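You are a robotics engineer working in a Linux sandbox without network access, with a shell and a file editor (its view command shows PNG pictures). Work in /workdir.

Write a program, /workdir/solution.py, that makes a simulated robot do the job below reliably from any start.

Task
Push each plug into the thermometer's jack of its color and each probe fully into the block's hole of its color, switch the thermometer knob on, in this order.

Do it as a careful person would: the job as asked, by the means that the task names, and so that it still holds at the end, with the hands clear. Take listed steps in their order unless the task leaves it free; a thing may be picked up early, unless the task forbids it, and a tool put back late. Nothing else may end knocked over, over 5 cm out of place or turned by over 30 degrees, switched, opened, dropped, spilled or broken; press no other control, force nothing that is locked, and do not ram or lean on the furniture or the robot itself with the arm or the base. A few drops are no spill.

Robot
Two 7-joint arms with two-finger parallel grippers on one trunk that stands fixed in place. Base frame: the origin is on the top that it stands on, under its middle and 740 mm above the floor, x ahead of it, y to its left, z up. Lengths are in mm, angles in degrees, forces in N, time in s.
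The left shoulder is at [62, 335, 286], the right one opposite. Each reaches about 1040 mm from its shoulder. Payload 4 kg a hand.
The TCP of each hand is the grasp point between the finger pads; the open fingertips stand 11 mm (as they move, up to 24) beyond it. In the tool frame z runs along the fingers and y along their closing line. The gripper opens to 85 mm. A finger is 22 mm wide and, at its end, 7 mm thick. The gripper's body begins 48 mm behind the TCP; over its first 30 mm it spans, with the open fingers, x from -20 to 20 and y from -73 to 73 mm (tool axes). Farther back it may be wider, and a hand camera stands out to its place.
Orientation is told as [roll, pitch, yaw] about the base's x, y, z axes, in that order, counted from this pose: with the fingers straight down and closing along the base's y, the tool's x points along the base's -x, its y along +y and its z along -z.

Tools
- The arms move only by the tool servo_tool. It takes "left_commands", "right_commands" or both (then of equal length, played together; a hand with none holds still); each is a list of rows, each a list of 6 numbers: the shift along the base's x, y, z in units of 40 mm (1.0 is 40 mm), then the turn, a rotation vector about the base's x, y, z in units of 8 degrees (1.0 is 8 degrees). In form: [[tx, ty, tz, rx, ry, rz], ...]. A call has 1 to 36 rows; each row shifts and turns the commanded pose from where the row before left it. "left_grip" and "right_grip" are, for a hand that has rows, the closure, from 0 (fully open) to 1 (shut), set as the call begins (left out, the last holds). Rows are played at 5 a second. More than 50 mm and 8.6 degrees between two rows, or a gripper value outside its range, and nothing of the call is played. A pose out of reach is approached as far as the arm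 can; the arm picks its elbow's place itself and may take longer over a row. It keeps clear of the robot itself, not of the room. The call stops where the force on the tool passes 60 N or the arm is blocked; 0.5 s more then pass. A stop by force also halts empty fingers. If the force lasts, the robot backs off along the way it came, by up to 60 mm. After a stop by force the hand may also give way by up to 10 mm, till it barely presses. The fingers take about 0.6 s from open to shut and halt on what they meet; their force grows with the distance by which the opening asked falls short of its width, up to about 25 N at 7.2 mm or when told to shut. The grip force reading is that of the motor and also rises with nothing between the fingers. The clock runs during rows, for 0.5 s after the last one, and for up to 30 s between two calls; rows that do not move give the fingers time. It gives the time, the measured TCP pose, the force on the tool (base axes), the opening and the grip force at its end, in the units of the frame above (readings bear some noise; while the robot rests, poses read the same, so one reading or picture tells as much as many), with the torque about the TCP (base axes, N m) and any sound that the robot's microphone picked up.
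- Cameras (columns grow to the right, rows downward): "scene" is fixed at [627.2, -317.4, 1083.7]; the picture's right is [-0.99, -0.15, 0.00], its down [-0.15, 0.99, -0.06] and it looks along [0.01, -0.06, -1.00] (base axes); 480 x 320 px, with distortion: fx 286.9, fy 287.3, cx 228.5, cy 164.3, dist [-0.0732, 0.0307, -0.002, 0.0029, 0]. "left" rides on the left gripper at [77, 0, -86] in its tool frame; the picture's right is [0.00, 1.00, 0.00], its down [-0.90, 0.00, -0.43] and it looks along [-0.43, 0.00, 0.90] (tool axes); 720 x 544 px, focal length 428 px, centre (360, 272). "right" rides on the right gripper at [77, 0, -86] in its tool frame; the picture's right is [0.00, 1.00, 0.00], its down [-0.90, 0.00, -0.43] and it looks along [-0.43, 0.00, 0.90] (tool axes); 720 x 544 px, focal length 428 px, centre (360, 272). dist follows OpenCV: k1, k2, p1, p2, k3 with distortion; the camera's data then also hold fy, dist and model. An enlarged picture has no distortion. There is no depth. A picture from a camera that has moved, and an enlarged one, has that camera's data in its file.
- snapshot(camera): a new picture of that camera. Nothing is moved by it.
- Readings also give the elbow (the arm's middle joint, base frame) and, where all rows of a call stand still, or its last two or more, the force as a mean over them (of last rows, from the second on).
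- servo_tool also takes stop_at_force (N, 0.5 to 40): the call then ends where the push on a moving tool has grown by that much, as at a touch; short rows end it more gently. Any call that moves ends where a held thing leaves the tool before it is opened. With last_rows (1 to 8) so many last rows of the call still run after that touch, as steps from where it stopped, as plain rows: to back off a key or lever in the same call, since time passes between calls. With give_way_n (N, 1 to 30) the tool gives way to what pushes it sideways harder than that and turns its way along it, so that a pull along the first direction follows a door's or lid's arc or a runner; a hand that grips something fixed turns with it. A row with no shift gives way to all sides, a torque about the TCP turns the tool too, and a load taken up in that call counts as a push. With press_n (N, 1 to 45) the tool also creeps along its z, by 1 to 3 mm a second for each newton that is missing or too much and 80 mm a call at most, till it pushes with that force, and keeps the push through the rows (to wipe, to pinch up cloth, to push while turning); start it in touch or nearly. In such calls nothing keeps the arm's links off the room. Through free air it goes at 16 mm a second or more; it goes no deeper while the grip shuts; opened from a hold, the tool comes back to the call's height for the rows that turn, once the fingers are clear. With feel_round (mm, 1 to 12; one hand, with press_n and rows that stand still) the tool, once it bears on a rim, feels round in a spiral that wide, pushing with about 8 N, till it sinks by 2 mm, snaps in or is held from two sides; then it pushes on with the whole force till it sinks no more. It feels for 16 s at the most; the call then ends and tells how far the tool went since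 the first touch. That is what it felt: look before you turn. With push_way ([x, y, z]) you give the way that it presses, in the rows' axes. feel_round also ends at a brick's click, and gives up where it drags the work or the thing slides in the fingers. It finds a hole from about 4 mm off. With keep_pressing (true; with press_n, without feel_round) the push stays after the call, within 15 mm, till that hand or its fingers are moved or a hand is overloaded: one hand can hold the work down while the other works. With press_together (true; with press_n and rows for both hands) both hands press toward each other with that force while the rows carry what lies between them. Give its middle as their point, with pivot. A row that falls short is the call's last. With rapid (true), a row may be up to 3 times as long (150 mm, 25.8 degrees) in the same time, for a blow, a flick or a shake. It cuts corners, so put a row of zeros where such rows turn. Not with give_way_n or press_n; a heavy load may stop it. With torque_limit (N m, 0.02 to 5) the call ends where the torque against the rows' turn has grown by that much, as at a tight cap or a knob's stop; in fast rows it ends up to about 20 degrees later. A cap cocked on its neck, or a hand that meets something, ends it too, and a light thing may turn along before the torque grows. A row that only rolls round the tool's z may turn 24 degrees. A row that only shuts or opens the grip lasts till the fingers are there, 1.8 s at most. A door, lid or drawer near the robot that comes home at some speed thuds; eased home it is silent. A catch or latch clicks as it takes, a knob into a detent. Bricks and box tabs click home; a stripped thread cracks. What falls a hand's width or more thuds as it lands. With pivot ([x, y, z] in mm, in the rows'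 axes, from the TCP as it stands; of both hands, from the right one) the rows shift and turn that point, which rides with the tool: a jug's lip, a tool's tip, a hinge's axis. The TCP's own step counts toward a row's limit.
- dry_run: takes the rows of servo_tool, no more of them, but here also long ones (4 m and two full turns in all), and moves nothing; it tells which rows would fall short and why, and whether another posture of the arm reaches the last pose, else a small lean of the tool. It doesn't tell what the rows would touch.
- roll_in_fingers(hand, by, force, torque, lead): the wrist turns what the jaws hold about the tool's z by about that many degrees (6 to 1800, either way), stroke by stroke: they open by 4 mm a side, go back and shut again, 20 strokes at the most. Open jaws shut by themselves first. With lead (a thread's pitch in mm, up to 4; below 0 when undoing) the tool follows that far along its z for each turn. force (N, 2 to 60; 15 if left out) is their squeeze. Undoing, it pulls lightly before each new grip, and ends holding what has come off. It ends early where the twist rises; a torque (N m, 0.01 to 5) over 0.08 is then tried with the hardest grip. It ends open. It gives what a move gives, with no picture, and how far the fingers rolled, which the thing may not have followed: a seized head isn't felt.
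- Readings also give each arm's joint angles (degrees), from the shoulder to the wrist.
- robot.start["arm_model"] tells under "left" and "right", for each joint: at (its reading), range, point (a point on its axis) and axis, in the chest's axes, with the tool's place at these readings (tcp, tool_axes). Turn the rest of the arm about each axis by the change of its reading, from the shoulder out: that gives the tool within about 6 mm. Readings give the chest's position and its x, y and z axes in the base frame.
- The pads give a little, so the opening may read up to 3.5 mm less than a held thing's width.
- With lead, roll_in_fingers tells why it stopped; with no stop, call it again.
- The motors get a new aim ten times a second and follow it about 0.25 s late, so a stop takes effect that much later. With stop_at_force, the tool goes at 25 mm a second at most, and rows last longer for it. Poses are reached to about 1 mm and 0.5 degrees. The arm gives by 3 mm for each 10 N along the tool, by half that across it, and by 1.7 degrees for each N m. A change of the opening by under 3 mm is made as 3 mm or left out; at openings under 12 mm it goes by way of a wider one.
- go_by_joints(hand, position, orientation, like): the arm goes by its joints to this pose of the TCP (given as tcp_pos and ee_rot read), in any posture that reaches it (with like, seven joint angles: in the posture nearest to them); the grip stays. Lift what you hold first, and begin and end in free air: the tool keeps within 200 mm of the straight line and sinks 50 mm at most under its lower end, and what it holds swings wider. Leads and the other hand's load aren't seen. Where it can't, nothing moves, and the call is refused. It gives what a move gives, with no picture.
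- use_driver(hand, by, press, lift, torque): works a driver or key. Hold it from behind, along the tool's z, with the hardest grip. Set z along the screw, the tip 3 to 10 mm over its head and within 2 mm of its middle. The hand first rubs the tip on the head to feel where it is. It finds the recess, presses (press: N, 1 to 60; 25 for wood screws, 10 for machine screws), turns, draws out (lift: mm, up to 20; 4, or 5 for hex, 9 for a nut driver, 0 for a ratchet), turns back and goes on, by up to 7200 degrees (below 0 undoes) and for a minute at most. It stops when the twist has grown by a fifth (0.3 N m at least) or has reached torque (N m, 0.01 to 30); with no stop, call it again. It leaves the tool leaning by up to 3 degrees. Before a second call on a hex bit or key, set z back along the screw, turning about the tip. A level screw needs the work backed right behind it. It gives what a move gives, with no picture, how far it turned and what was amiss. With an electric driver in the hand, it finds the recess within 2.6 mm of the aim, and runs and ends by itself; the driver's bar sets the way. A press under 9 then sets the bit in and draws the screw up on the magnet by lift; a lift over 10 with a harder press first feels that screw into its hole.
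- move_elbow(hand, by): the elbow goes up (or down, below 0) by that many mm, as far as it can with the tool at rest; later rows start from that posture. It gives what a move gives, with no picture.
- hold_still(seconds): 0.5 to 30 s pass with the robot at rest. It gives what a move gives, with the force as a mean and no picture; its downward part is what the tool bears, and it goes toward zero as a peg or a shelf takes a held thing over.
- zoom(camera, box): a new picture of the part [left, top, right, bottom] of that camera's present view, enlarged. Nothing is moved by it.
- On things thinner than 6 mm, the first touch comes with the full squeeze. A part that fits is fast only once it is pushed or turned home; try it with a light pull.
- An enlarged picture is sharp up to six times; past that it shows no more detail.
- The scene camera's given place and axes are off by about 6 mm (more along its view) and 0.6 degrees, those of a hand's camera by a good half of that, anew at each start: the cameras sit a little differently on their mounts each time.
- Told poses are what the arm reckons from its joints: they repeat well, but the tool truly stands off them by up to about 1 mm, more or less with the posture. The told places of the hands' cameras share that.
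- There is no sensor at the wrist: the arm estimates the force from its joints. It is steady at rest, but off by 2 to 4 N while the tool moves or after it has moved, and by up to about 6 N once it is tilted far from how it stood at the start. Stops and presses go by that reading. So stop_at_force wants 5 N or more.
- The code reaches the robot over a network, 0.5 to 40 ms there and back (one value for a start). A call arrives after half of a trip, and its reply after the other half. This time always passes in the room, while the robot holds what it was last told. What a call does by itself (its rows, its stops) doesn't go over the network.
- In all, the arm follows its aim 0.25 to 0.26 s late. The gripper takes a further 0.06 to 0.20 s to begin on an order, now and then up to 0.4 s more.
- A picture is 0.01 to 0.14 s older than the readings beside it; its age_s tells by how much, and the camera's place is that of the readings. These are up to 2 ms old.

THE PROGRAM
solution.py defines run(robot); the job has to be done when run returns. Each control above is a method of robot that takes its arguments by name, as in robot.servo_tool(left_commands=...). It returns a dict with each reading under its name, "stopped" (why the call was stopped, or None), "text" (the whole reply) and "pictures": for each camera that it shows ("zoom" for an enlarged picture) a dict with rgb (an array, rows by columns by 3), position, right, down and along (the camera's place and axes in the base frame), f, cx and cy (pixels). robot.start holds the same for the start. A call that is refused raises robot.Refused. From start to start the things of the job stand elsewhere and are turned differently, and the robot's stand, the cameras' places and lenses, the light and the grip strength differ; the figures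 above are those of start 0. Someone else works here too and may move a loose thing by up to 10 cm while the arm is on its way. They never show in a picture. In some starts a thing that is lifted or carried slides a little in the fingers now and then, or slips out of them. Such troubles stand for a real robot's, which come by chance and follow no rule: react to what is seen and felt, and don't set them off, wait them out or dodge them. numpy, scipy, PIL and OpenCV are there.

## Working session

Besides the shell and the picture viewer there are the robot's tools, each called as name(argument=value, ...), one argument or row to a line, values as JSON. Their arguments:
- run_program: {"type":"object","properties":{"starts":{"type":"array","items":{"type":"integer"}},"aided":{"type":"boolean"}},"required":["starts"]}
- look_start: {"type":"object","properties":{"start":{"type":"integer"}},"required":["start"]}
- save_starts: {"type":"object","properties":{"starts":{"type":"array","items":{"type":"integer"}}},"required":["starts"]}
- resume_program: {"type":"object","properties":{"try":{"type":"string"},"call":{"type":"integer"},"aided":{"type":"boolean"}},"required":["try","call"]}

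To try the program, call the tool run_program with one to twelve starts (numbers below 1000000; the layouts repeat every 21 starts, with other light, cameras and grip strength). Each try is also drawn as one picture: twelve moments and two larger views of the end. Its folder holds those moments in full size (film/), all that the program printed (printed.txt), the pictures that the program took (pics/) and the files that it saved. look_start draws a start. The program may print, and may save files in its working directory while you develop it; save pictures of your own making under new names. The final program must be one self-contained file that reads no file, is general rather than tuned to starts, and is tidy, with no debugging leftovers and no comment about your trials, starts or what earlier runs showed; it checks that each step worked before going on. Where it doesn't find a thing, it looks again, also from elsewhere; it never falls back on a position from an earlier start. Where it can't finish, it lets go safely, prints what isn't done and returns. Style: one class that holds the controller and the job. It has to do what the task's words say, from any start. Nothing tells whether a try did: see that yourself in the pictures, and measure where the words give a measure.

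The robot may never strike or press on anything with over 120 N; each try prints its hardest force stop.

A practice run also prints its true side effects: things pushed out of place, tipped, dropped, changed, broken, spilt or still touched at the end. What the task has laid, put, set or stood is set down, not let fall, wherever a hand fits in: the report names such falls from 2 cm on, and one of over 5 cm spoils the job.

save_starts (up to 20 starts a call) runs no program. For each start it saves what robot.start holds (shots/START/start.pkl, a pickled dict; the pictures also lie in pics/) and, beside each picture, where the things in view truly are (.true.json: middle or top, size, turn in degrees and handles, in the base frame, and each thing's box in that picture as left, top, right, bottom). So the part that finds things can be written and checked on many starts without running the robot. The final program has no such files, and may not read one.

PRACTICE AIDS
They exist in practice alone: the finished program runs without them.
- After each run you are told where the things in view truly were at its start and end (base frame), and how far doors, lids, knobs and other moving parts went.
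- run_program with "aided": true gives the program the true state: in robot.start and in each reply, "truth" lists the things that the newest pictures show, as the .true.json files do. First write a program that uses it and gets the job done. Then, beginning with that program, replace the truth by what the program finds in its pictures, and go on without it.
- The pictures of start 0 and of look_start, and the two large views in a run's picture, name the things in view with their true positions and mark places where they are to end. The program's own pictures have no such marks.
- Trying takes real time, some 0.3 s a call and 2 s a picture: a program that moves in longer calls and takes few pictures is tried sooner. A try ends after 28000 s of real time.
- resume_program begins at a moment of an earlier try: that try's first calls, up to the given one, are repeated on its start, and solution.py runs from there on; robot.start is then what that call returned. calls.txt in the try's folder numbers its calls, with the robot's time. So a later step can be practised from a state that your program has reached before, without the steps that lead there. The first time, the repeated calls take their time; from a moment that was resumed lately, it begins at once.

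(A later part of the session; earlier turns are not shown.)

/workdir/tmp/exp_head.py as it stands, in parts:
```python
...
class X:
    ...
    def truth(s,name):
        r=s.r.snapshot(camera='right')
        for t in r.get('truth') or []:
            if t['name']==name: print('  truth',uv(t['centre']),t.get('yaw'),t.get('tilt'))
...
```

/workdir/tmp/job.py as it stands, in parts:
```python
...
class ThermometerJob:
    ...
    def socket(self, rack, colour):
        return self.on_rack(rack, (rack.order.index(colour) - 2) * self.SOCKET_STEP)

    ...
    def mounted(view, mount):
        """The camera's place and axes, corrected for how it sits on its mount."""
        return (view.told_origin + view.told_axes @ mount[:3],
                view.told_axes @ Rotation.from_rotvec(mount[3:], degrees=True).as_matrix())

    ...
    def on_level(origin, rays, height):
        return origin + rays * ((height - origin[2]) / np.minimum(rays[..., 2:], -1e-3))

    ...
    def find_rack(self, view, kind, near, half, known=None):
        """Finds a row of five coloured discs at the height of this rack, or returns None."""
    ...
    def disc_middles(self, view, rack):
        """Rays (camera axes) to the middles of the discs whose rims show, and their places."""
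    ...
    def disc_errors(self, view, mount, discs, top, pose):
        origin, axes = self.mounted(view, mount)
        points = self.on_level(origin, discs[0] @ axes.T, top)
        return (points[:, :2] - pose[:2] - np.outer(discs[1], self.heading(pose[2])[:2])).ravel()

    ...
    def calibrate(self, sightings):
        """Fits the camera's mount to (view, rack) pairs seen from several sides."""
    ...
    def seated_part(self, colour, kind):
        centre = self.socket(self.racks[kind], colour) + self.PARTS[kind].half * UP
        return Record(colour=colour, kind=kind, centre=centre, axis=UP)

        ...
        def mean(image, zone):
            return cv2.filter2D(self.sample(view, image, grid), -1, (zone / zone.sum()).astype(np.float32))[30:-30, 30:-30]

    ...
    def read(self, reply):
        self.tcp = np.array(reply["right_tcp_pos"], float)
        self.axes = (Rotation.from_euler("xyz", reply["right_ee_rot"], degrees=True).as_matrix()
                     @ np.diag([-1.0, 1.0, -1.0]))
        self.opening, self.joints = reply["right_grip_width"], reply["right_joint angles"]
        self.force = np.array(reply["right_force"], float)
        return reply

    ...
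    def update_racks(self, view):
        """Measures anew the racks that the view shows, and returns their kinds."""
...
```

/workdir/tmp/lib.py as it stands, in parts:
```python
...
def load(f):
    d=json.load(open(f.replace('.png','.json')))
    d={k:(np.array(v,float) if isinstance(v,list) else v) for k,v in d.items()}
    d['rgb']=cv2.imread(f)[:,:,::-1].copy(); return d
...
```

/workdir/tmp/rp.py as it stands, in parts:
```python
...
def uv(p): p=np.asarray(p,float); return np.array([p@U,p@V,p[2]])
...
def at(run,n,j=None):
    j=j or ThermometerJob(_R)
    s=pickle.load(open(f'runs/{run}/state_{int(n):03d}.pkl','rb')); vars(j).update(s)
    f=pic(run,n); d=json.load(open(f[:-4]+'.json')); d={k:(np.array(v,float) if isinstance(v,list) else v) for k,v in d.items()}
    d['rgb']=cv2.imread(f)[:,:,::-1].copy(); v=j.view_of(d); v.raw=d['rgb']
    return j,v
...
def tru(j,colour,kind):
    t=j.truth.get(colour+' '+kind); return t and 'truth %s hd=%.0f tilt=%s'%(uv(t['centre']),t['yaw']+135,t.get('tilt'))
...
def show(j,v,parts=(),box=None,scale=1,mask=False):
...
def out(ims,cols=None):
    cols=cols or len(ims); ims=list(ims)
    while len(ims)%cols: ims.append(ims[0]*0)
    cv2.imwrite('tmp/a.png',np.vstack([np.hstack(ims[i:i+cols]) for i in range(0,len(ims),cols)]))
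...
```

```bash
cd /workdir && export PYTHONPATH=$PYTHONPATH:tmp; for r in runs/036_*; do echo -n "${r:14} "; awk '/> push_on_end/{k=($0~/plug/)?"P":"B"} /< push_on_end/{printf "%s%s ",k,substr($3,1,4)}' $r/log.txt | cut -c1-170; echo; done; awk '/> seat/{f=1} f' runs/036_start47/log.txt | sed -n 1,75p | cut -c1-170 | grep -v "command=3 grip"
```

```text
44 P0.34 P-0.2 P0.04 P-0.4 P-0.2 B3.04 B1.11 B0.01 B0.18 B0.50 B-0.1 

47 P4.06 P4.24 P4.64 P4.48 P5.02 P5.08 P4.64 P5.06 P3.04 P3.08 P3.20 P3.18 P2.70 P2.68 P3.08 P2.98 P2.88 P3.05 P2.89 P2.76 P2.74 P3.08 P2.71 P2.92 P2.50 P2.34 P3.08 P2.94 P3

50 P9.60 P5.18 P5.27 P5.20 P7.65 P4.44 P7.69 P6.26 P6.96 P2.40 P6.90 P5.50 P1.60 P2.24 P5.34 P3.64 P5.10 P4.19 P6.84 P5.20 P4.56 P4.22 P4.42 P0.36 P1.76 P2.69 P4.52 P2.64 P4

52 P0.04 P-0.5 P-0.2 P-0.3 P0.18 B0.38 B0.31 B0.20 B0.28 B0.26 B-0.0 B0.28 B0.05 B0.28 B2.12 B2.18 

53 P0.30 P0.06 P-0.1 P0.22 P-0.0 B-0.0 B0.48 B0.69 B0.48 B-0.2 

55 P0.34 P0.28 P0.77 P0.44 P0.41 B0.25 B0.34 B0.45 B0.38 B0.24 

56 P-0.2 P0.32 P0.00 P0.18 P0.38 P0.41 B0.40 B0.56 B1.00 B0.34 B0.42 P-17. 

57 P-0.1 P0.34 P0.11 P-0.2 P0.20 B0.44 B0.14 B0.84 B3.35 B3.38 B2.76 B2.64 B0.12 

59 P-0.2 P-0.2 P-0.4 P0.25 P-0.1 B0.88 B1.00 B-0.5 B0.50 B-0.1 

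60 P0.60 P0.72 P0.50 P0.54 P0.59 B0.60 B0.45 B0.95 B1.05 B0.78 

61 P0.20 P0.70 P0.99 P0.30 P0.71 B0.71 B0.20 B0.30 B0.83 B0.29 

62 PNone P-0.3 P0.08 P0.28 P-0.0 P0.48 B2.44 B2.30 B-0.1 B0.08 B0.08 B0.04 B1.11 

> seat ()
    #45 t=83 servo command=17 [798.3  82.  131.1] q [-77  84 -82  85  32  46  67] F [-2.3  2.3  0.4] w 12.0 
    #46 snapshot right
    #47 t=85 servo command=9 [791.7 178.   99. ] q [-66  85 -77  84  34  35  63] F [-1.7  2.3  2.2] w 12.0 
    #48 snapshot right
< find_hole [792.6 193.4  34. ]
< fit_held <purple plug c=[790.1 199.9  85.3] hd=-84 sl=88 m=5.18>
  truth [789.1 199.4  78. ] hd 89.0 tilt 0 err [0.9 0.5 5.3]
< cord_near None
    #49 t=87 servo command=1 [787.6 171.2  86.9] q [-67  85 -76  85  36  35  61] F [-2.2  1.5  1.8] w 12.0 
    #50 t=88 servo command=9 stop_at=6 [787.8 171.3  81.6] q [-67  85 -76  85  36  35  62] F [-1.8  2.3  2.1] w 12.0 stopped in row 5 (right hand): the force on the tool 
    #51 t=89 servo command=1 [787.7 171.4  85.5] q [-67  85 -76  85  35  35  61] F [-1.5  1.3  0. ] w 12.0 
  touched err [ 5.8 10.2 14.1]
    #52 t=90 servo command=2 [794.6 170.5  86.7] q [-66  85 -76  84  35  36  62] F [-2.8  1.6  0.5] w 12.0 
    #53 t=92 servo command=5 stop_at=6 [794.4 171.1  78.2] q [-66  86 -76  84  35  36  63] F [-2.5  2.7  1. ] w 12.0 stopped in row 5 (right hand): the force on the tool 
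    #54 t=109 servo command=3 press_n=10 feel_ro=4 push_wa=[0, 0, -1] [798.9 169.1  70.2] q [-67  88 -76  82  34  36  66] F [-3.1  1.7  8.2] w 11.5 
< enter True
    #55 t=111 servo command=7 press_n=16.0 push_wa=[0, 0, -1] [799.2 170.1  70.1] q [-66  87 -75  82  34  37  65] F [-6.3  3.5 15.7] w 11.5 
    #56 t=112 servo command=7 press_n=16.0 push_wa=[0, 0, -1] [798.4 171.5  66.5] q [-65  85 -74  82  34  36  64] F [-4.1  2.2 14. ] w 11.5  heard: snap
    #57 t=114 servo command=6 press_n=16.0 push_wa=[0, 0, -1] [798.1 171.5  66.5] q [-65  85 -73  83  34  36  63] F [-3.   1.4 16. ] w 11.5 
    #58 t=116 servo command=6 press_n=4 push_wa=[0, 0, -1] [797.9 171.   66.9] q [-65  84 -73  83  34  36  63] F [-0.6  4.2  6.1] w 11.5 
    #60 t=118 servo command=1 [796.7 169.8  73.9] q [-65  83 -73  83  34  36  62] F [-2.4  2.1  0.1] w 24.8 
    #61 t=120 servo command=3 [799.8 134.  102.5] q [-69  81 -75  84  32  40  63] F [-2.6  1.1  0.5] w 24.8 
> push_on_end ((purple,plug),10)
    #63 t=122 servo command=7 [805.1 134.9  98.4] q [-69 106 -91  66  23  61  91] F [-4.5  3.7  1.9] w 24.8 
    #64 snapshot right
< standing_out None
    #66 t=128 servo command=14 [792.7 141.8 170.6] q [-45  57 -61  69  38  67  38] F [-1.4  2.  -0.7] w 85.2 
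    #67 snapshot right
< find_hole None
    #69 t=133 servo command=13 [807.6 132.7  97.4] q [-68 106 -91  63  22  64  92] F [-3.2  2.3  2. ] w 25.5 
    #70 snapshot right
< standing_out None
    #71 t=134 servo command=1 grip=0.89 [806.2 143.3  85.4] q [-67 107 -91  62  23  63  93] F [-3.8  2.7  1.6] w 9.2 
    #72 t=135 servo command=3 [797.6 176.9  84.6] q [-65 107 -91  64  24  58  91] F [-3.3  1.5  2.4] w 9.2 
    #73 t=137 servo command=6 stop_at=6 [798.4 177.1  80.4] q [-65 108 -91  64  24  59  92] F [-2.5  1.7  2.7] w 9.2 stopped in row 4 (right hand): the force on the tool 
    #74 t=140 servo command=12 press_n=10 push_wa=[0, 0, -1] [798.2 177.1  80.1] q [-65 108 -91  64  24  59  92] F [-1.5  1.4  9.1] w 9.5 
    #75 t=141 servo command=6 press_n=4 push_wa=[0, 0, -1] [797.8 177.1  80.4] q [-65 108 -91  64  24  58  92] F [-0.5  1.6  5.2] w 9.5 
    #76 t=142 servo command=1 [797.3 177.3  83.6] q [-65 107 -91  65  24  58  92] F [-1.9  1.9  0.8] w 9.5 
    #77 t=143 servo command=3 [808.  133.4 102.2] q [-69 105 -91  64  23  63  91] F [-4.2  2.2  0.2] w 9.2 
< push_on_end 4.06
> push_on_end ((purple,plug),30)
    #80 t=147 servo command=4 [807.8 133.5  98.5] q [-69 106 -91  64  23  62  91] F [-5.1  1.4  0.6] w 25.2 
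    #81 snapshot right
< standing_out 1.00
    #82 t=149 servo command=1 grip=0.89 [805.7 142.3  83.9] q [-68 107 -91  63  23  62  93] F [-4.5  1.6  0.1] w 8.5 
    #83 t=150 servo command=3 [797.3 176.7  84.8] q [-65 107 -90  65  23  57  92] F [-2.1  2.8  2. ] w 8.5 
    #84 t=151 servo command=2 [796.6 176.3  84.7] q [-66 107 -90  66  23  57  92] F [-1.5  3.6  1.7] w 8.8 
    #85 t=152 servo command=6 stop_at=6 [797.3 175.9  80.8] q [-66 107 -90  65  23  57  92] F [0.6 3.6 1.9] w 8.8 stopped in row 4 (right hand): the force on the tool cha
    #86 t=155 servo command=12 press_n=30 push_wa=[0, 0, -1] [798.4 176.1  79.4] q [-65 109 -91  64  22  58  95] F [-1.   2.6 24.9] w 8.8 
    #87 t=157 servo command=6 press_n=4 push_wa=[0, 0, -1] [797.8 176.2  80.5] q [-66 107 -90  65  23  57  93] F [-0.4  2.8  9.9] w 8.8 
    #88 t=157 servo command=1 [795.7 176.1  81.8] q [-66 107 -90  66  23  57  93] F [-1.5  1.8 -0.3] w 8.8 
    #89 t=158 servo command=3 [805.6 132.9 100.7] q [-69 105 -90  65  22  61  92] F [-3.5  2.8  2.3] w 8.5 
< push_on_end 4.24
> grip_again (<purple plug c=[-1.8 -2.4 30.3] hd=45 sl=-35>)
    #92 t=165 servo command=14 [792.8 141.4 170.9] q [-44  55 -58  69  35  66  39] F [-0.2  0.8  0.6] w 85.2 
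    #93 snapshot right
    #95 t=169 servo command=10 [794.8 132.1 105.4] q [-71  83 -76  84  30  41  67] F [-3.2  1.5  1.9] w 24.8 
    #96 t=171 servo command=4 [793.9 169.9  70.2] q [-66  86 -74  83  32  36  67] F [-3.7  2.1  1.7] w 24.8 
    #97 t=172 servo command=2 [793.3 168.6  70.2] q [-66  86 -74  83  32  36  67] F [-3.7  1.6  1.4] w 24.8 
    #98 t=173 servo command=4 grip=1.0 [793.9 168.7  70.4] q [-66  86 -74  83  32  36  67] F [-1.5  3.2  1.5] w 12.0 
< grip_again True
> draw_out ([-1.5  1.3  0. ])
    #99 t=175 servo command=6 press_n=4 push_wa=[0, 0, -1] [793.9 168.6  70.3] q [-66  86 -74  83  32  35  67] F [-0.7  3.3  3.8] w 12.0 
    #100 t=182 servo command=32 [793.1 168.4  70.9] q [-66  85 -74  84  32  35  66] F [-2.3  2.8 -0.9] w 12.0 
    #101 t=189 servo command=32 [793.8 168.7  76.1] q [-66  86 -75  83  34  36  65] F [-2.5  1.8 -2.4] w 12.0 
```

```bash
cd /workdir && export PYTHONPATH=$PYTHONPATH:tmp; cat > tmp/t71.py <<'E'
from rp import *
ims=[]
for run,ns in (('036_start47',(48,64,67,81)),('036_start50',(46,58,69,82)),):
  have=sorted(int(f.split('_')[-1][:-4]) for f in glob.glob(f'runs/{run}/state_*.pkl'))
  for n in ns:
    n=min(have,key=lambda k:abs(k-n)); j,v=at(run,n); ok=j.update_racks(v); p=j.seated_part('purple','plug')
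    print(run,n,ok,uv(p.centre),tru(j,'purple','plug'))
    ims.append(show(j,v,[p],(200,140,520,460),1))
out(ims,4)
E
python3 tmp/t71.py; awk '/> push_on_end/{f=1} f' runs/036_start50/log.txt | sed -n 1,26p | cut -c1-170 | grep -v "command=3 grip"
```

```text
036_start47 48 {'plug'} [789.7 192.7  48. ] truth [789.1 199.4  78. ] hd=89 tilt=0
036_start47 64 {'plug'} [793.  193.3  48. ] truth [794.8 190.9  46. ] hd=86 tilt=0
036_start47 67 {'plug'} [793.4 192.9  48. ] truth [794.8 190.9  46. ] hd=86 tilt=0
036_start47 81 {'plug'} [792.6 192.4  48. ] truth [794.1 190.2  46. ] hd=80 tilt=1
036_start50 46 {'probe'} [788.7 195.3  48. ] truth [789.1 198.   84. ] hd=66 tilt=7
036_start50 60 {'plug', 'probe'} [788.5 194.7  48. ] truth [789.1 193.7  46. ] hd=66 tilt=1
036_start50 71 {'plug', 'probe'} [788.4 194.8  48. ] truth [789.1 193.7  46. ] hd=66 tilt=1
036_start50 84 {'plug'} [788.6 195.   48. ] truth [789.1 193.7  46. ] hd=66 tilt=1
> push_on_end ((purple,plug),10)
    #59 t=103 servo command=8 [799.4 134.6  97.7] q [-72 108 -92  72  27  55  88] F [-3.  -0.1  7.8] w 24.8 
    #60 snapshot right
< standing_out 0.00
    #61 t=104 servo command=1 grip=0.89 [797.8 143.5  84.7] q [-71 109 -91  72  28  54  88] F [-2.2  1.9  8.6] w 9.4 
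    #62 t=105 servo command=3 [791.  178.5  84.2] q [-68 109 -91  72  27  50  87] F [-3.8  0.6  8.2] w 9.4 
    #63 t=107 servo command=6 stop_at=6 [790.9 179.1  76.2] q [-68 109 -91  72  27  50  88] F [-3.8 -1.3 10. ] w 9.4 stopped in row 6 (right hand): the force on the tool 
    #64 t=110 servo command=12 press_n=10 push_wa=[0, 0, -1] [790.9 179.1  76.2] q [-68 109 -91  72  27  50  88] F [-4.  -1.1 10.1] w 9.4 
    #65 t=111 servo command=6 press_n=4 push_wa=[0, 0, -1] [791.3 179.   85.9] q [-68 108 -91  72  27  50  87] F [-3.5 -0.5  9.6] w 9.4 
    #66 t=112 servo command=1 [791.1 178.9  90.3] q [-68 108 -91  73  27  50  87] F [-2.5  0.8  9.3] w 9.4 
    #67 t=113 servo command=3 [798.7 135.  108.2] q [-72 106 -91  73  26  54  87] F [-2.1  1.2  6.4] w 9.4 
< push_on_end 9.60
> push_on_end ((purple,plug),30)
    #70 t=117 servo command=4 [799.  134.1  97.8] q [-72 107 -91  72  26  54  88] F [-1.4 -0.3  8.4] w 24.8 
    #71 snapshot right
< standing_out -1.00
    #72 t=118 servo command=1 grip=0.89 [796.8 144.2  84.7] q [-72 108 -90  72  26  54  89] F [-3.2  1.6  9.2] w 9.4 
    #73 t=119 servo command=3 [791.3 177.3  84.7] q [-68 108 -90  73  26  50  88] F [-1.8  0.7  7.2] w 9.4 
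    #74 t=120 servo command=2 [791.5 179.   84.6] q [-68 108 -90  73  26  49  88] F [-2.5  0.8  7.9] w 9.4 
    #75 t=121 servo command=2 [790.4 178.3  84.8] q [-68 108 -90  73  26  49  88] F [-2.1  0.8  7.5] w 9.4 
    #76 t=123 servo command=6 stop_at=6 [791.3 178.   76.3] q [-68 109 -90  72  26  50  89] F [-1.9  0.2  8.7] w 9.4 stopped in row 6 (right hand): the force on the tool 
    #77 t=126 servo command=12 press_n=30 push_wa=[0, 0, -1] [791.7 178.2  75.1] q [-68 110 -91  71  26  50  91] F [-3.6 -0.3 27. ] w 10.1 
    #78 t=127 servo command=6 press_n=4 push_wa=[0, 0, -1] [791.2 178.1  81.4] q [-68 108 -90  72  26  49  89] F [-3.4  0.4 12.4] w 9.4 
```

View /workdir/tmp/a.png

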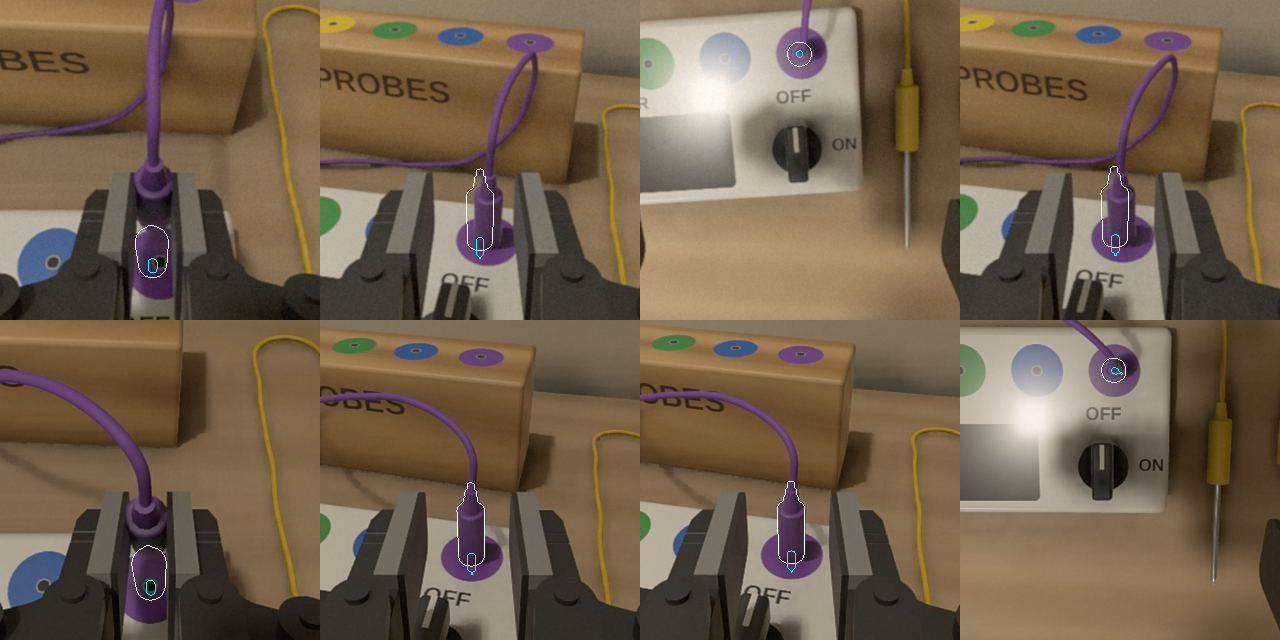

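```bash
cd /workdir && export PYTHONPATH=$PYTHONPATH:tmp; cat > tmp/t72.py <<'E'
from rp import *
run=sys.argv[1]
ns=sorted(int(f.split('_')[-1][:-4]) for f in glob.glob(f'runs/{run}/state_*.pkl'))
ims=[]
j6,_=at(run,ns[6])
for n in ns[:5]:
    j,v=at(run,n); j.racks=j6.racks; j.mount=j6.mount; v.origin,v.axes=j.mounted(v,j.mount)
    t=j.truth.get('thermometer knob'); print(n,t and uv(t['centre']))
    for k in j.update_racks(v):
        r=j.racks[k]; d=j.disc_middles(v,r)
        print('  ',k,uv(r.centre),round(r.yaw+45,1),d[1],j.disc_errors(v,j.mount,d,r.top,np.array([*r.centre[:2],r.yaw])).round(2))
    ims.append(cv2.resize(show(j,v),None,fx=.5,fy=.5))
out(ims,3)
E
python3 tmp/t72.py 036_start47; for r in 44 52 56 57 61 62; do python3 tmp/ev2.py 036_start$r | grep -v "^[0-9]* [a-z]* plug [0-9]* \(lay([-0-9,]*) [0-9]* \)*seat snap out=[-0-9.]* felt=[-0-9.]* $" | cut -c1-420; done
```

```text
3 [788.4 139.3  43. ]
   plug [705.7 187.7  34. ] 3.9 [-84. -42.   0.  42.  84.] [ 0.1 -0.1  0.1 -0.1  0.  -0.  -0.1  0.  -0.1  0.1]
   probe [709.1 301.6  80. ] 0.4 [-84. -42.   0.  42.] [ 0.  -0.1  0.  -0.   0.   0.  -0.1  0.1]
5 [788.4 139.3  43. ]
   plug [705.2 188.2  34. ] 3.8 [ 0. 42. 84.] [ 0. -0. -0.  0. -0.  0.]
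   probe [708.4 302.6  80. ] 0.3 [-84. -42.   0.  42.  84.] [-0.4  0.3 -0.1  0.1  0.  -0.   0.2 -0.1  0.2 -0.2]
7 [788.4 139.3  43. ]
   plug [706.1 186.7  34. ] 3.6 [42. 84.] [ 0.1 -0.1 -0.1  0.1]
   probe [709.2 301.2  80. ] 0.2 [-84. -42.   0.  42.  84.] [-0.4  0.3 -0.2  0.2  0.  -0.   0.2 -0.2  0.3 -0.3]
9 [788.4 139.3  43. ]
   plug [705.3 187.6  34. ] 4.0 [-84. -42.   0.  42.  84.] [ 0.3 -0.3  0.4 -0.2  0.1 -0.1 -0.3  0.2 -0.7  0.5]
   probe [708.8 300.9  80. ] 0.3 [-84. -42.   0.  42.  84.] [ 0.4 -0.4  0.3 -0.3  0.1 -0.  -0.3  0.2 -0.7  0.6]
11 [788.4 139.3  43. ]
   plug [709.  189.4  34. ] 3.4 [-84. -42.   0.  42.  84.] [-1.9  0.8 -0.9  0.4 -0.   0.   1.  -0.4  2.  -0.9]
036_start44 
15 purple plug 30 lay(644,60,135) 44 seat feel snap out=0.5 felt=0.3 
74 green plug 77 turn(purple,-80) 101 seat feel snap out=1 felt=-0.2 
261 blue plug 264 turn(red,-80) 291 lay(762,70,-0) 304 seat snap out=1 felt=-0.2 335 check_row out=1.5 out=2.5 out=0.5 out=-1.5 out=0 
338 blue probe park 355 lay(954,73,147) 
358 red probe park 376 lay(746,63,157) 
379 yellow probe park 397 lay(814,62,162) 
400 green probe 414 seat pt=-0.8,-2.2 snap out=3 felt=3.0 out=1.5 felt=1.1 
461 purple probe 478 seat pt=-0.3,-1.2 snap out=0.5 felt=0.0 
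508 yellow probe 524 seat arch-1 pt=0.3,-1.2 snap out=-0.5 out=-1.5 felt=0.1 
565 red probe 582 seat arch1 pt=-0.7,-0.5 snap out=-1.5 out=-1.5 felt=0.5 
625 blue probe 628 turn(purple,80) 656 seat arch1 pt=0.1,-0.7 snap out=-2 felt=-0.1 695 check_row out=-1.5 out=3 out=0.5 out=-1.5 out=0 698 check_row out=1.5 out=1 out=1 out=-2 out=-1 701 switch
036_start52 
178 red plug 181 turn(purple,-80) 193 turn(purple,-80) 217 lay(756,60,15) 231 seat snap out=-1 felt=-0.3 
262 blue plug 281 lay(755,60,0) 296 seat snap out=-0.5 felt=0.1 327 check_row out=-1 out=-1.5 out=-1.5 out=-2 out=-1 
330 blue probe park 366 !! lay_down the hand does not get where it is sent 386 !! lay_down the hand does not get where it is sent 
391 blue probe park 411 lay(783,54,158) 
414 red probe park 431 lay(741,50,158) 
436 yellow probe park 453 lay(809,51,163) 
456 green probe 470 seat pt=-0.2,-1.3 snap out=1 felt=0.3 
500 purple probe 516 seat pt=-0.1,-1.5 snap out=0.5 felt=0.3 
550 yellow probe 569 seat arch-1 pt=0.8,-0.2 snap out=0 out=0 felt=0.2 
609 red probe 631 seat arch1 pt=-0.4,0.3 snap out=-1 out=-0.5 felt=0.2 
676 blue probe 679 turn(purple,80) 705 seat arch-1 pt=0.1,0.3 snap out=-0.5 felt=0.2 738 check_row out=None out=None out=None out=None out=None out=None out=1 felt=-0.0 out=0.5 out=0 felt=0.2 out=0 felt=0.0 out=0.5 out=-1.5 felt=0.2 out=-1 out=0.5 felt=2.1 out=-1 out=0.5 felt=2.1 838 check_row out=2.5 out=0 out=0.5 out=-1.5 out=-1.5 841 switch
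036_start56 
118 yellow plug 135 lay(769,52,0) 148 seat snap out=-1.5 out=0 felt=0.0 
185 red plug 188 turn(purple,-80) 199 turn(purple,-80) 223 lay(771,52,0) 236 seat snap out=-2 out=-0.5 felt=0.1 
272 blue plug 291 lay(770,52,0) 306 seat snap out=0.5 felt=0.3 336 check_row out=-0.5 out=0 out=8 out=-2 out=-1 out=0.5 felt=0.4 
350 blue probe park 367 lay(807,39,161) 
370 red probe park 387 lay(670,44,156) 
390 yellow probe park 408 lay(545,67,142) 
411 green probe 426 lay(415,97,32) 440 seat pt=0.3,-0.5 snap out=0 felt=0.4 
472 purple probe 487 FORCE 489 !! pick the fingers did not close on it alone 
489 purple probe 506 !! pick the fingers did not close on it alone 
506 yellow probe 522 seat arch-1 pt=0.4,-1.2 snap out=-1 out=-1 felt=0.5 
563 red probe 582 seat arch1 pt=-0.7,-0.2 snap out=-0.5 out=-0.5 felt=1.0 
622 blue probe 638 seat arch1 pt=-0.,0. snap out=-1.5 felt=0.3 670 check_row out=-1.5 out=-0.5 out=-1 out=0.5 
673 purple probe 690 seat pt=None snap out=-0.5 felt=0.4 724 check_row out=-0.5 out=-0.5 out=-0.5 out=-0.5 out=-1.5 727 check_row out=-0.5 out=None out=2 out=-2 out=-2 out=-2 out=-1.5 felt=-17.7 747 switch
036_start57 
167 red plug 186 lay(760,51,0) 199 seat snap out=-1 out=-1 felt=-0.2 
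234 blue plug 254 lay(760,51,0) 267 seat snap out=1 felt=0.2 297 check_row out=0 out=-0.5 out=1 out=-2 out=-0.5 
300 blue probe park 317 lay(948,90,154) 
320 red probe park 337 lay(814,52,149) 
340 yellow probe park 359 examine 363 examine 386 lay(720,39,164) 
389 green probe 402 seat pt=-0.3,-0.8 snap out=-1 felt=0.4 
437 purple probe 455 lay(590,38,14) 469 seat pt=-0.5,-1. snap out=-0.5 felt=0.1 
504 yellow probe 521 seat arch-1 pt=0.5,-0.8 snap out=0.5 out=0.5 felt=0.8 
559 red probe 562 turn(yellow,80) 588 seat arch1 pt=-0.,0.5 out=6 out=7.5 out=6.5 felt=3.3 out=3.5 out=5 felt=3.3 654 grip_again 661 draw_out arch1 698 brush pt=-1.5,-1.1 out=4.5 out=5 out=5 felt=2.7 out=3.5 out=2 felt=2.6 761 grip_again 768 draw_out 775 !! draw_out it slipped from the fingers 
775 red probe 827 examine 833 examine 837 tow 837 !! tow there is no way to grip it 
837 blue probe 853 seat arch1 pt=-0.9,-0.5 snap out=-1 felt=0.1 888 check_row out=-1 out=0 out=1 out=0 
891 red probe 943 examine 955 !! hover it no longer lies where it was seen 
955 red probe 1007 examine 1016 !! hover it no longer lies where it was seen 1016 check_row out=-0.5 out=0 out=0.5 out=-1 
1019 red probe 1071 examine 1080 !! hover it no longer lies where it was seen 
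1080 red probe 1132 examine 1144 !! hover it no longer lies where it was seen 1144 check_row out=0.5 out=0.5 out=0.5 out=-1
036_start61 
59 green plug 67 examine 82 !! pick the fingers did not close on it alone 
82 green plug 90 examine 106 !! pick the fingers did not close on it alone 
106 yellow plug 123 lay(596,62,30) 137 seat feel snap out=-2 out=-0.5 felt=0.7 
173 red plug 190 lay(633,52,-0) 204 seat snap out=1.5 out=2 felt=0.9 
236 blue plug 256 lay(518,92,-15) 269 seat feel snap out=-2 felt=0.3 309 check_row out=-2 out=-1.5 out=-1 out=-1 
312 green plug 332 lay(555,92,120) 346 seat snap out=0 felt=0.7 373 check_row out=-2 out=-1 out=-1 out=-0.5 out=-1 
376 blue probe park 393 lay(988,50,157) 
396 red probe park 414 lay(530,35,-3) 
417 yellow probe park 436 lay(879,99,117) 
439 green probe 453 seat pt=-0.2,-0.2 snap out=1.5 felt=0.7 
485 purple probe 501 seat pt=-0.4,-0.4 snap out=0 felt=0.2 
530 yellow probe 533 turn(purple,80) 557 seat arch1 pt=-0.,0. snap out=-1.5 out=0 felt=0.3 
598 red probe 614 seat arch1 pt=0.2,0.2 snap out=0.5 out=-0.5 felt=0.8 
654 blue probe 657 turn(green,-80) 668 turn(green,-80) 725 !! inspect it is not to be seen 
725 blue probe 728 turn(green,-80) 739 turn(green,-80) 796 !! inspect it is not to be seen 796 check_row out=25.5 out=-1 out=-1 out=-0.5 out=2 out=1.5 felt=0.2 
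817 blue probe 820 turn(green,-80) 831 turn(green,-80) 888 !! inspect it is not to be seen 
888 blue probe 940 !! inspect it is not to be seen 940 check_row out=2 out=-1 out=-1.5 out=0 
943 blue probe 995 !! inspect it is not to be seen 
995 blue probe 1047 !! inspect it is not to be seen 1047 check_row out=2 out=0.5 out=-2 out=-0.5
036_start62 
15 purple plug 30 seat feel snap out=1 felt=Non out=1 felt=-0.3 
183 red plug 200 lay(536,82,-15) 213 seat 231 !! seat the hand does not get where it is sent 253 !! lay_down the hand does not get where it is sent 
309 blue plug 329 lay(536,82,-15) 342 seat 356 brush 368 brush snap out=-1 felt=0.4 400 check_row out=-1 out=-0.5 out=-1 out=-1.5 out=-1 
403 blue probe park 420 lay(992,85,160) 
423 red probe park thud 440 lay(763,37,165) 
443 yellow probe park 460 lay(901,50,156) 
463 green probe 477 seat pt=-0.7,-1. snap out=5.5 felt=2.4 out=3.5 felt=2.3 519 grip_again 528 draw_out 543 !! draw_out it slipped from the fingers 
543 green probe 592 examine 598 examine 602 tow 602 !! tow there is no way to grip it 
602 purple probe 616 seat pt=0.6,-1.5 snap out=-0.5 felt=-0.1 
650 yellow probe 666 seat arch-1 pt=-0.,-0.3 snap out=1 out=0.5 felt=0.0 
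706 red probe 724 seat arch1 pt=-0.1,0.3 snap out=-1 out=1 felt=0.0 
764 blue probe 767 turn(purple,80) 778 turn(purple,80) 802 seat arch-1 818 brush pt=-0.2,-0. snap out=-0.5 felt=0.0 851 check_row out=-0.5 out=0.5 out=-1 out=-1.5 
854 green probe 857 turn(blue,80) 869 turn(purple,80) 900 examine 909 !! hover it no longer lies where it was seen 
909 green probe 912 turn(purple,80) 923 turn(purple,80) 952 !! inspect it is not to be seen 952 check_row out=-2 out=3 out=-0.5 out=2.5 
955 green probe 958 turn(purple,80) 969 turn(purple,80) 1001 examine 1010 !! hover it no longer lies where it was seen 
1010 green probe 1013 turn(purple,80) pop 1018 FORCE 1024 turn(purple,80) 1081 examine 1090 tow 1090 !! tow there is no way to grip it 1090 check_row out=0 out=None out=0 out=0 out=-1 out=5 felt=1.1
```

View /workdir/tmp/a.png

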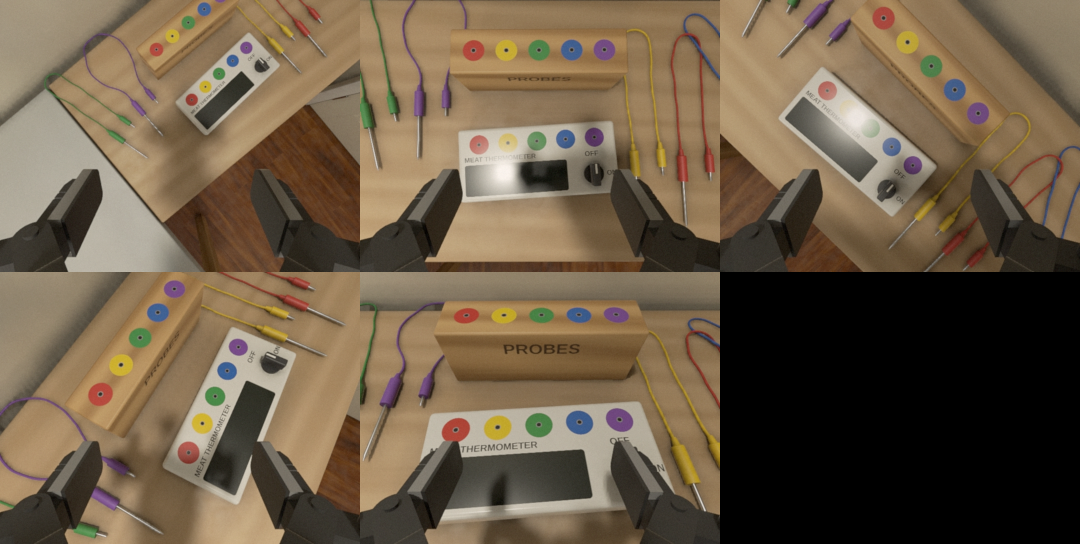

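```bash
cd /workdir && for r in 47 50 44 52 53 55 56 57 59 60 61 62; do python3 - <<E
import json,glob
fs=sorted(glob.glob('runs/036_start$r/pics/0*_right.json'))[1:6]
d=[json.load(open(f)) for f in fs]
print($r,{k:v for k,v in d[0].items() if k not in('position','right','down','along','note')},[x.get('age_s') for x in d])
E
done 2>&1 | cut -c1-300; head -16 runs/036_start47/log.txt | cut -c1-160; python3 - <<'E'
import pickle,glob
for s in range(40):
    p=pickle.load(open(f'/workdir/shots/{s}/start.pkl','rb'))['pictures']['right']
    if set(p)-{'rgb','position','right','down','along','f','cx','cy','age_s'}: print(s,{k:v for k,v in p.items() if k not in('rgb','position','right','down','along')})
E
```

```text
47 {'f': 428.1, 'cx': 360.0, 'cy': 272.0, 'age_s': 0.033} [0.033, 0.038, 0.056, 0.029, 0.033]
50 {'f': 428.1, 'cx': 360.0, 'cy': 272.0, 'age_s': 0.034} [0.034, 0.031, 0.026, 0.034, 0.033]
44 {'f': 428.1, 'cx': 360.0, 'cy': 272.0, 'age_s': 0.043} [0.043, 0.028, 0.033, 0.046, 0.021]
52 {'f': 428.1, 'cx': 360.0, 'cy': 272.0, 'age_s': 0.02} [0.02, 0.042, 0.035, 0.035, 0.04]
53 {'f': 428.1, 'cx': 360.0, 'cy': 272.0, 'age_s': 0.029} [0.029, 0.032, 0.025, 0.032, 0.04]
55 {'f': 428.1, 'cx': 360.0, 'cy': 272.0, 'age_s': 0.118} [0.118, 0.098, 0.102, 0.089, 0.1]
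56 {'f': 428.1, 'cx': 360.0, 'cy': 272.0, 'age_s': 0.094} [0.094, 0.108, 0.111, 0.092, 0.087]
57 {'f': 428.1, 'cx': 360.0, 'cy': 272.0, 'age_s': 0.046} [0.046, 0.032, 0.042, 0.047, 0.04]
59 {'f': 428.1, 'cx': 360.0, 'cy': 272.0, 'age_s': 0.042} [0.042, 0.045, 0.038, 0.039, 0.04]
60 {'f': 428.1, 'cx': 360.0, 'cy': 272.0, 'age_s': 0.111} [0.111, 0.1, 0.094, 0.1, 0.105]
61 {'f': 428.1, 'cx': 360.0, 'cy': 272.0, 'age_s': 0.034} [0.034, 0.019, 0.038, 0.045, 0.017]
62 {'f': 428.1, 'cx': 360.0, 'cy': 272.0, 'age_s': 0.023} [0.023, 0.051, 0.05, 0.041, 0.035]
    #1 t=3 go_by hand=left positio=[150, 20, 420] orienta=[0, 0, -30] like=[70, 0, 0, 100, 0, 80, 120] [655.1 -93.8 348.1] q [ -10   11   26   87   -5   83 -143
> survey ()
    #2 t=10 servo command=31 [530.7 113.8 402.4] q [ -2  -7  -6 101  -2  61   2] F [-0.5  1.9  1.5] w 85.2 
    #3 snapshot right
    #4 t=13 servo command=10 [708.5 146.5 233.5] q [-30  29 -12  92 -29  50  82] F [-1.4  2.1  0.9] w 85.2 
    #5 snapshot right
    #6 t=16 servo command=10 [760.4 191.2 244.8] q [-23  52 -15  42 -11  92 103] F [-3.8  0.9 -1.1] w 85.2 
    #7 snapshot right
    #8 t=20 servo command=18 [600.6 184.1 195.8] q [ 56  23  52 128 -50   1  22] F [0.1 1.8 3. ] w 85.2 
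    #9 snapshot right
    #10 t=24 servo command=12 [707.3 116.5 123.5] q [-80  80 -78 108  45  24  47] F [-2.4  2.1  0.2] w 85.2 
    #11 snapshot right
< calibrate ([ 1.6 -0.3  0.6 -0.3  0.  -0.1],0.53)
mount [ 1.6 -0.3  0.6 -0.3  0.  -0.1] (<rack plug [705.2 188.2  34. ] 3.8>,<rack probe [708.4 302.6  80. ] 0.3>) -44.70414108917801
> sweep (((red,plug),(yellow,plug),(green,plug),(blue,plug),(purple,plug)))
    #12 t=28 servo command=10 [614.7  91.7 346.3] q [-73  36 -92  92  25  69  28] F [-2.1  1.9  0.9] w 85.2 
```

```bash
cd /workdir && export PYTHONPATH=$PYTHONPATH:tmp; cat > tmp/t73.py <<'E'
from rp import *
for run in sys.argv[1:]:
  ns=sorted(int(f.split('_')[-1][:-4]) for f in glob.glob(f'runs/{run}/state_*.pkl'))
  j6,_=at(run,ns[6]); S=[]; print(run,j6.mount)
  for n in ns[:5]:
    j,v=at(run,n); j.racks=dict(j6.racks); j.mount=np.zeros(6); v.origin,v.axes=j.mounted(v,j.mount)
    print(' ',n,(v.told_origin-v.tool[0])@v.tool[1],end=' ')
    for k in j.update_racks(v):
        S.append((v,j.racks[k])); r=j.racks[k]; d=j.disc_middles(v,r); o,a=v.origin,v.axes; P=j.on_level(o,d[0]@a.T,r.top)
        print(k,uv(r.centre)[:2],'scale %.3f'%(np.linalg.norm(P[-1]-P[0])/np.ptp(d[1])),end=' ')
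    print()
  print('  ',j.calibrate(S))
  for v0 in {id(s[0]):s[0] for s in S}.values(): print('   without',j.calibrate([s for s in S if s[0] is not v0]))
E
python3 tmp/t73.py 036_start47 036_start53
```

```text
036_start47 [ 1.6 -0.3  0.6 -0.3  0.  -0.1]
  3 [ 76.7  -0.4 -86.1] plug [706.4 190.2] scale 1.002 probe [709.9 304.5] scale 1.004 
  5 [ 77.   -0.3 -85.9] plug [703.7 189.5] scale 1.002 probe [707.  304.3] scale 1.009 
  7 [ 76.9   0.1 -86. ] plug [704.  186.6] scale 0.995 probe [707.3 301.3] scale 1.010 
  9 [ 76.8  -0.4 -86. ] plug [705.7 189.4] scale 0.997 probe [709.4 303.1] scale 0.999 
  11 [ 76.9   0.1 -86. ] 
   (array([ 1.6, -0.3,  0.6, -0.3,  0. , -0.1]), 0.5319430805238321)
   without (array([ 0.6,  0.8,  0.8, -0.1,  0.2, -0. ]), 0.5944252216314265)
   without (array([ 1.5, -0.8,  0.1, -0.3, -0. ,  0. ]), 0.3319327013490382)
   without (array([ 0.9,  0.5, -0.1, -0.3, -0.1, -0.1]), 0.31607417462560494)
   without (array([ 3.5,  1.3,  2. ,  0. , -0.1, -0.2]), 0.26267668141531)
036_start53 [-2.2  1.3  0.4 -0.1  0.1  0.1]
  3 [ 76.8   0.4 -86.1] plug [714.  169.3] scale 0.999 probe [699.2 282.9] scale 1.000 
  5 [ 76.5  -0.3 -86.4] plug [713.3 170.2] scale 0.998 probe [698.2 284. ] scale 1.002 
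  7 [ 76.4   0.1 -86.3] plug [711.9 170.6] scale 0.993 probe [697.  284.3] scale 1.002 
  9 [ 76.9   0.3 -86.3] plug [714.3 168. ] scale 1.001 probe [699.3 281.9] scale 1.002 
  11 [ 76.7  -0.  -86.4] plug [714. 170.] scale 1.005 probe [699.  285.3] scale 1.010 
   (array([-2.2,  1.3,  0.4, -0.1,  0.1,  0.1]), 0.19255157251814062)
   without (array([-2.1,  1.2,  0.4, -0.1,  0.1,  0.1]), 0.21974874982955603)
   without (array([-2.2,  1.3,  0.5, -0. ,  0.1,  0.1]), 0.17790410689473574)
   without (array([-2.3,  1.2,  0.4, -0.1,  0.1,  0.1]), 0.19674844955780743)
   without (array([-2.1,  1.6,  0.4, -0. ,  0.1,  0.1]), 0.19710910062984832)
   without (array([-1.8,  1.2,  0. , -0.1,  0.1,  0.1]), 0.09654592892247842)
```

```bash
cd /workdir && export PYTHONPATH=$PYTHONPATH:tmp; cat > tmp/t74.py <<'E'
from rp import *
for run in sys.argv[1:]:
  ns=sorted(int(f.split('_')[-1][:-4]) for f in glob.glob(f'runs/{run}/state_*.pkl'))
  j6,_=at(run,ns[6]); S=[]
  for n in ns[:5]:
    j,v=at(run,n); j.racks=dict(j6.racks); j.mount=np.zeros(6); v.origin,v.axes=j.mounted(v,j.mount)
    for k,r in j.racks.items():
        f=j.find_rack(v,k,r.centre,20,r)
        if f: S.append((v,f))
  m,e=j.calibrate(S); print(run,j6.mount.round(2).tolist(),'->',m.round(2).tolist(),round(e,2),len(S))
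  L=open(f'runs/{run}/log.txt').read().split('\n'); E={0:[],1:[]}
  for i,l in enumerate(L):
    g=re.match(r'> push_on_end \(\((\w+),(\w+)\),10',l)
    if g and len(E[0])<7:
        n=next(int(re.match(r' +#(\d+)',k)[1]) for k in L[i:] if 'snapshot' in k)
        j,v=at(run,n); t=j.truth.get(g[1]+' '+g[2]); rk=dict(j.racks); es=[]
        for w,mm in enumerate((j6.mount,m)):
            j.racks=dict(rk); j.mount=mm; v.origin,v.axes=j.mounted(v,mm)
            if g[2] in j.update_racks(v): es.append(uv(j.socket(j.racks[g[2]],g[1])-t['centre'])[:2])
        if len(es)==2: E[0].append(es[0]); E[1].append(es[1])
  if E[0]: print('   err old',np.mean(E[0],0),'new',np.mean(E[1],0),len(E[0]))
E
python3 tmp/t74.py 036_start47 036_start44 036_start50 036_start52 036_start53 036_start60 036_start61 036_start62
```

```text
036_start47 [1.56, -0.34, 0.56, -0.3, 0.0, -0.09] -> [-1.34, 3.09, 5.08, 0.27, 0.35, 0.1] 1.64 10
   err old [-1.9  1.9] new [-1.5  2. ] 7
036_start44 [0.0, -2.37, 2.77, 0.35, 0.18, -0.06] -> [0.0, -2.37, 2.77, 0.35, 0.18, -0.06] 0.14 10
   err old [-0.2  0.4] new [-0.2  0.4] 7
036_start50 [3.43, 1.08, 3.53, -0.21, -0.06, -0.16] -> [3.38, 1.08, 3.55, -0.21, -0.06, -0.15] 0.18 10
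   err old [-0.6  0.8] new [-0.6  0.8] 7
036_start52 [5.05, -0.83, 4.77, -0.2, 0.02, -0.03] -> [5.16, -0.73, 4.89, -0.18, 0.01, -0.01] 0.14 10
   err old [ 0.6 -0.3] new [ 0.7 -0.3] 7
036_start53 [-2.2, 1.31, 0.39, -0.05, 0.13, 0.06] -> [-2.2, 1.31, 0.39, -0.05, 0.13, 0.06] 0.19 10
   err old [0.4 0.8] new [0.4 0.8] 7
036_start60 [-0.99, 3.59, 4.39, -0.02, 0.01, -0.13] -> [-1.36, 3.41, 4.48, -0.04, 0.08, -0.14] 0.2 10
   err old [ 1.1 -0.6] new [ 1.  -0.5] 7
036_start61 [3.14, 1.68, 3.24, -0.39, 0.07, 0.06] -> [3.09, 1.83, 3.4, -0.37, 0.07, 0.06] 0.14 10
   err old [0.8 0.2] new [0.8 0.1] 5
036_start62 [0.08, -1.64, 1.23, -0.09, -0.06, -0.02] -> [0.08, -1.64, 1.23, -0.09, -0.06, -0.02] 0.11 10
   err old [0.2 0.7] new [0.2 0.7] 7
```

```bash
cd /workdir && export PYTHONPATH=$PYTHONPATH:tmp; cat > tmp/t75.py <<'E'
from rp import *
np.set_printoptions(precision=2)
for run in sys.argv[1:]:
  ns=sorted(int(f.split('_')[-1][:-4]) for f in glob.glob(f'runs/{run}/state_*.pkl'))
  j6,_=at(run,ns[6]); S=[]; ims=[]
  for n in ns[:8]:
    j,v=at(run,n); j.racks=dict(j6.racks); j.mount=np.zeros(6); v.origin,v.axes=j.mounted(v,j.mount)
    for k,r in j.racks.items():
        f=j.find_rack(v,k,r.centre,20,r)
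        if f:
            d=j.disc_middles(v,f); S.append((n,v,f,d))
            if n==11:
                im=show(j,v) if not ims else ims.pop()
                for p in d[0]: cv2.circle(im,tuple((v.f*p[:2]/p[2]+v.middle).round().astype(int).tolist()),3,(255,255,255),1)
                ims.append(im)
  out(ims)
  for free in ([],[12],[13],[14,15],[12,13,14,15]):
    def err(x,pr=0):
        e=[]
        for n,v,r,(rays,pl) in S:
            if not len(pl): continue
            q=rays/rays[:,2:]; r2=(q[:,:2]**2).sum(1,keepdims=True); q=np.c_[q[:,:2]*(1+x[12]+x[13]*r2),q[:,2]]
            i=int(r.kind=='probe'); e.append(j.disc_errors(v,x[:6],(q,pl),r.top+x[14+i],x[6+3*i:9+3*i]))
            if pr: print('   ',n,r.kind,pl,e[-1])
        w=np.full(4,1e3); w[[k-12 for k in free]]=1e-3
        return np.concatenate(e+[x[:3]/30,x[3:6]/5,x[12:]*w])
    x0=np.r_[np.zeros(6),[*j6.racks['plug'].centre[:2],j6.racks['plug'].yaw],[*j6.racks['probe'].centre[:2],j6.racks['probe'].yaw],0,0,0,0]
    f=least_squares(err,x0); print(run,free,f.x[:6],f.x[12:],np.sqrt(np.mean(f.fun[:-10]**2)).round(2))
    if not free: err(f.x,1)
E
python3 tmp/t75.py 036_start47
```

```text
036_start47 [] [-0.8   2.6   3.45  0.12  0.32 -0.23] [ 0. -0. -0.  0.] 1.35
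    3 plug [-84. -42.   0.  42.  84.] [0.1  0.09 0.11 0.24 0.13 0.36 0.17 0.51 0.3  0.63]
    3 probe [-84. -42.   0.  42.] [-0.05  0.18 -0.09  0.27 -0.05  0.34 -0.05  0.32]
    5 plug [ 0. 42. 84.] [-1.12  0.78 -1.38  1.07 -1.55  1.28]
    5 probe [-84. -42.   0.  42.  84.] [-1.29  0.37 -1.4   0.48 -1.53  0.51 -1.65  0.55 -1.78  0.54]
    7 plug [42. 84.] [-1.2  -1.48 -1.69 -1.12]
    7 probe [-84. -42.   0.  42.  84.] [-1.   -1.7  -1.09 -1.84 -1.28 -2.02 -1.47 -2.2  -1.74 -2.27]
    9 plug [-84. -42.   0.  42.  84.] [-0.47  0.79 -0.68  1.19 -1.13  1.67 -1.54  2.14 -1.86  2.52]
    9 probe [-84. -42.   0.  42.  84.] [-1.39 -0.34 -1.94  0.13 -2.43  0.57 -2.94  0.98 -3.42  1.34]
    11 plug [-84. -42.   0.  42.  84.] [ 1.22 -0.91  1.35 -0.92  1.6  -1.05  2.   -1.27  2.53 -1.61]
    11 probe [-84. -42.   0.  42.  84.] [ 3.01  1.55  3.59  1.39  4.34  1.03  5.18  0.49  6.2  -0.17]
    13 plug [-84. -42.   0.  42.  84.] [-0.15 -0.15 -0.29 -0.11 -0.3  -0.05 -0.1   0.03 -0.01  0.01]
    13 probe [-84. -42.   0.  42.  84.] [-0.06  0.21 -0.02  0.21  0.13  0.09  0.24 -0.05  0.4  -0.25]
    15 plug [-84. -42.   0.  42.  84.] [ 0.92 -1.31  0.76 -0.97  0.67 -0.71  0.64 -0.47  0.69 -0.29]
    15 probe [ 0. 42. 84.] [ 0.54 -0.09  0.53  0.02  0.58  0.05]
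    18 plug [-84. -42.   0.  42.  84.] [ 0.07 -0.3  -0.03 -0.25 -0.07 -0.15  0.09 -0.12  0.22 -0.09]
    18 probe [-84. -42.   0.  42.  84.] [ 0.2   0.06  0.23  0.01  0.37 -0.06  0.49 -0.24  0.63 -0.44]
036_start47 [12] [-0.69  1.25  8.95 -0.1   0.31 -0.24] [ 0.02 -0.   -0.    0.  ] 1.32
036_start47 [13] [-0.79  2.62  3.39  0.12  0.32 -0.23] [ 0. -0. -0.  0.] 1.35
036_start47 [14, 15] [-2.08 -3.39 -5.06 -0.67  0.41 -0.3 ] [0.   0.   5.88 8.18] 1.05
036_start47 [12, 13, 14, 15] [-2.   -4.12 -2.7  -0.79  0.4  -0.31] [ 0.01 -0.    6.49  8.1 ] 1.05
```

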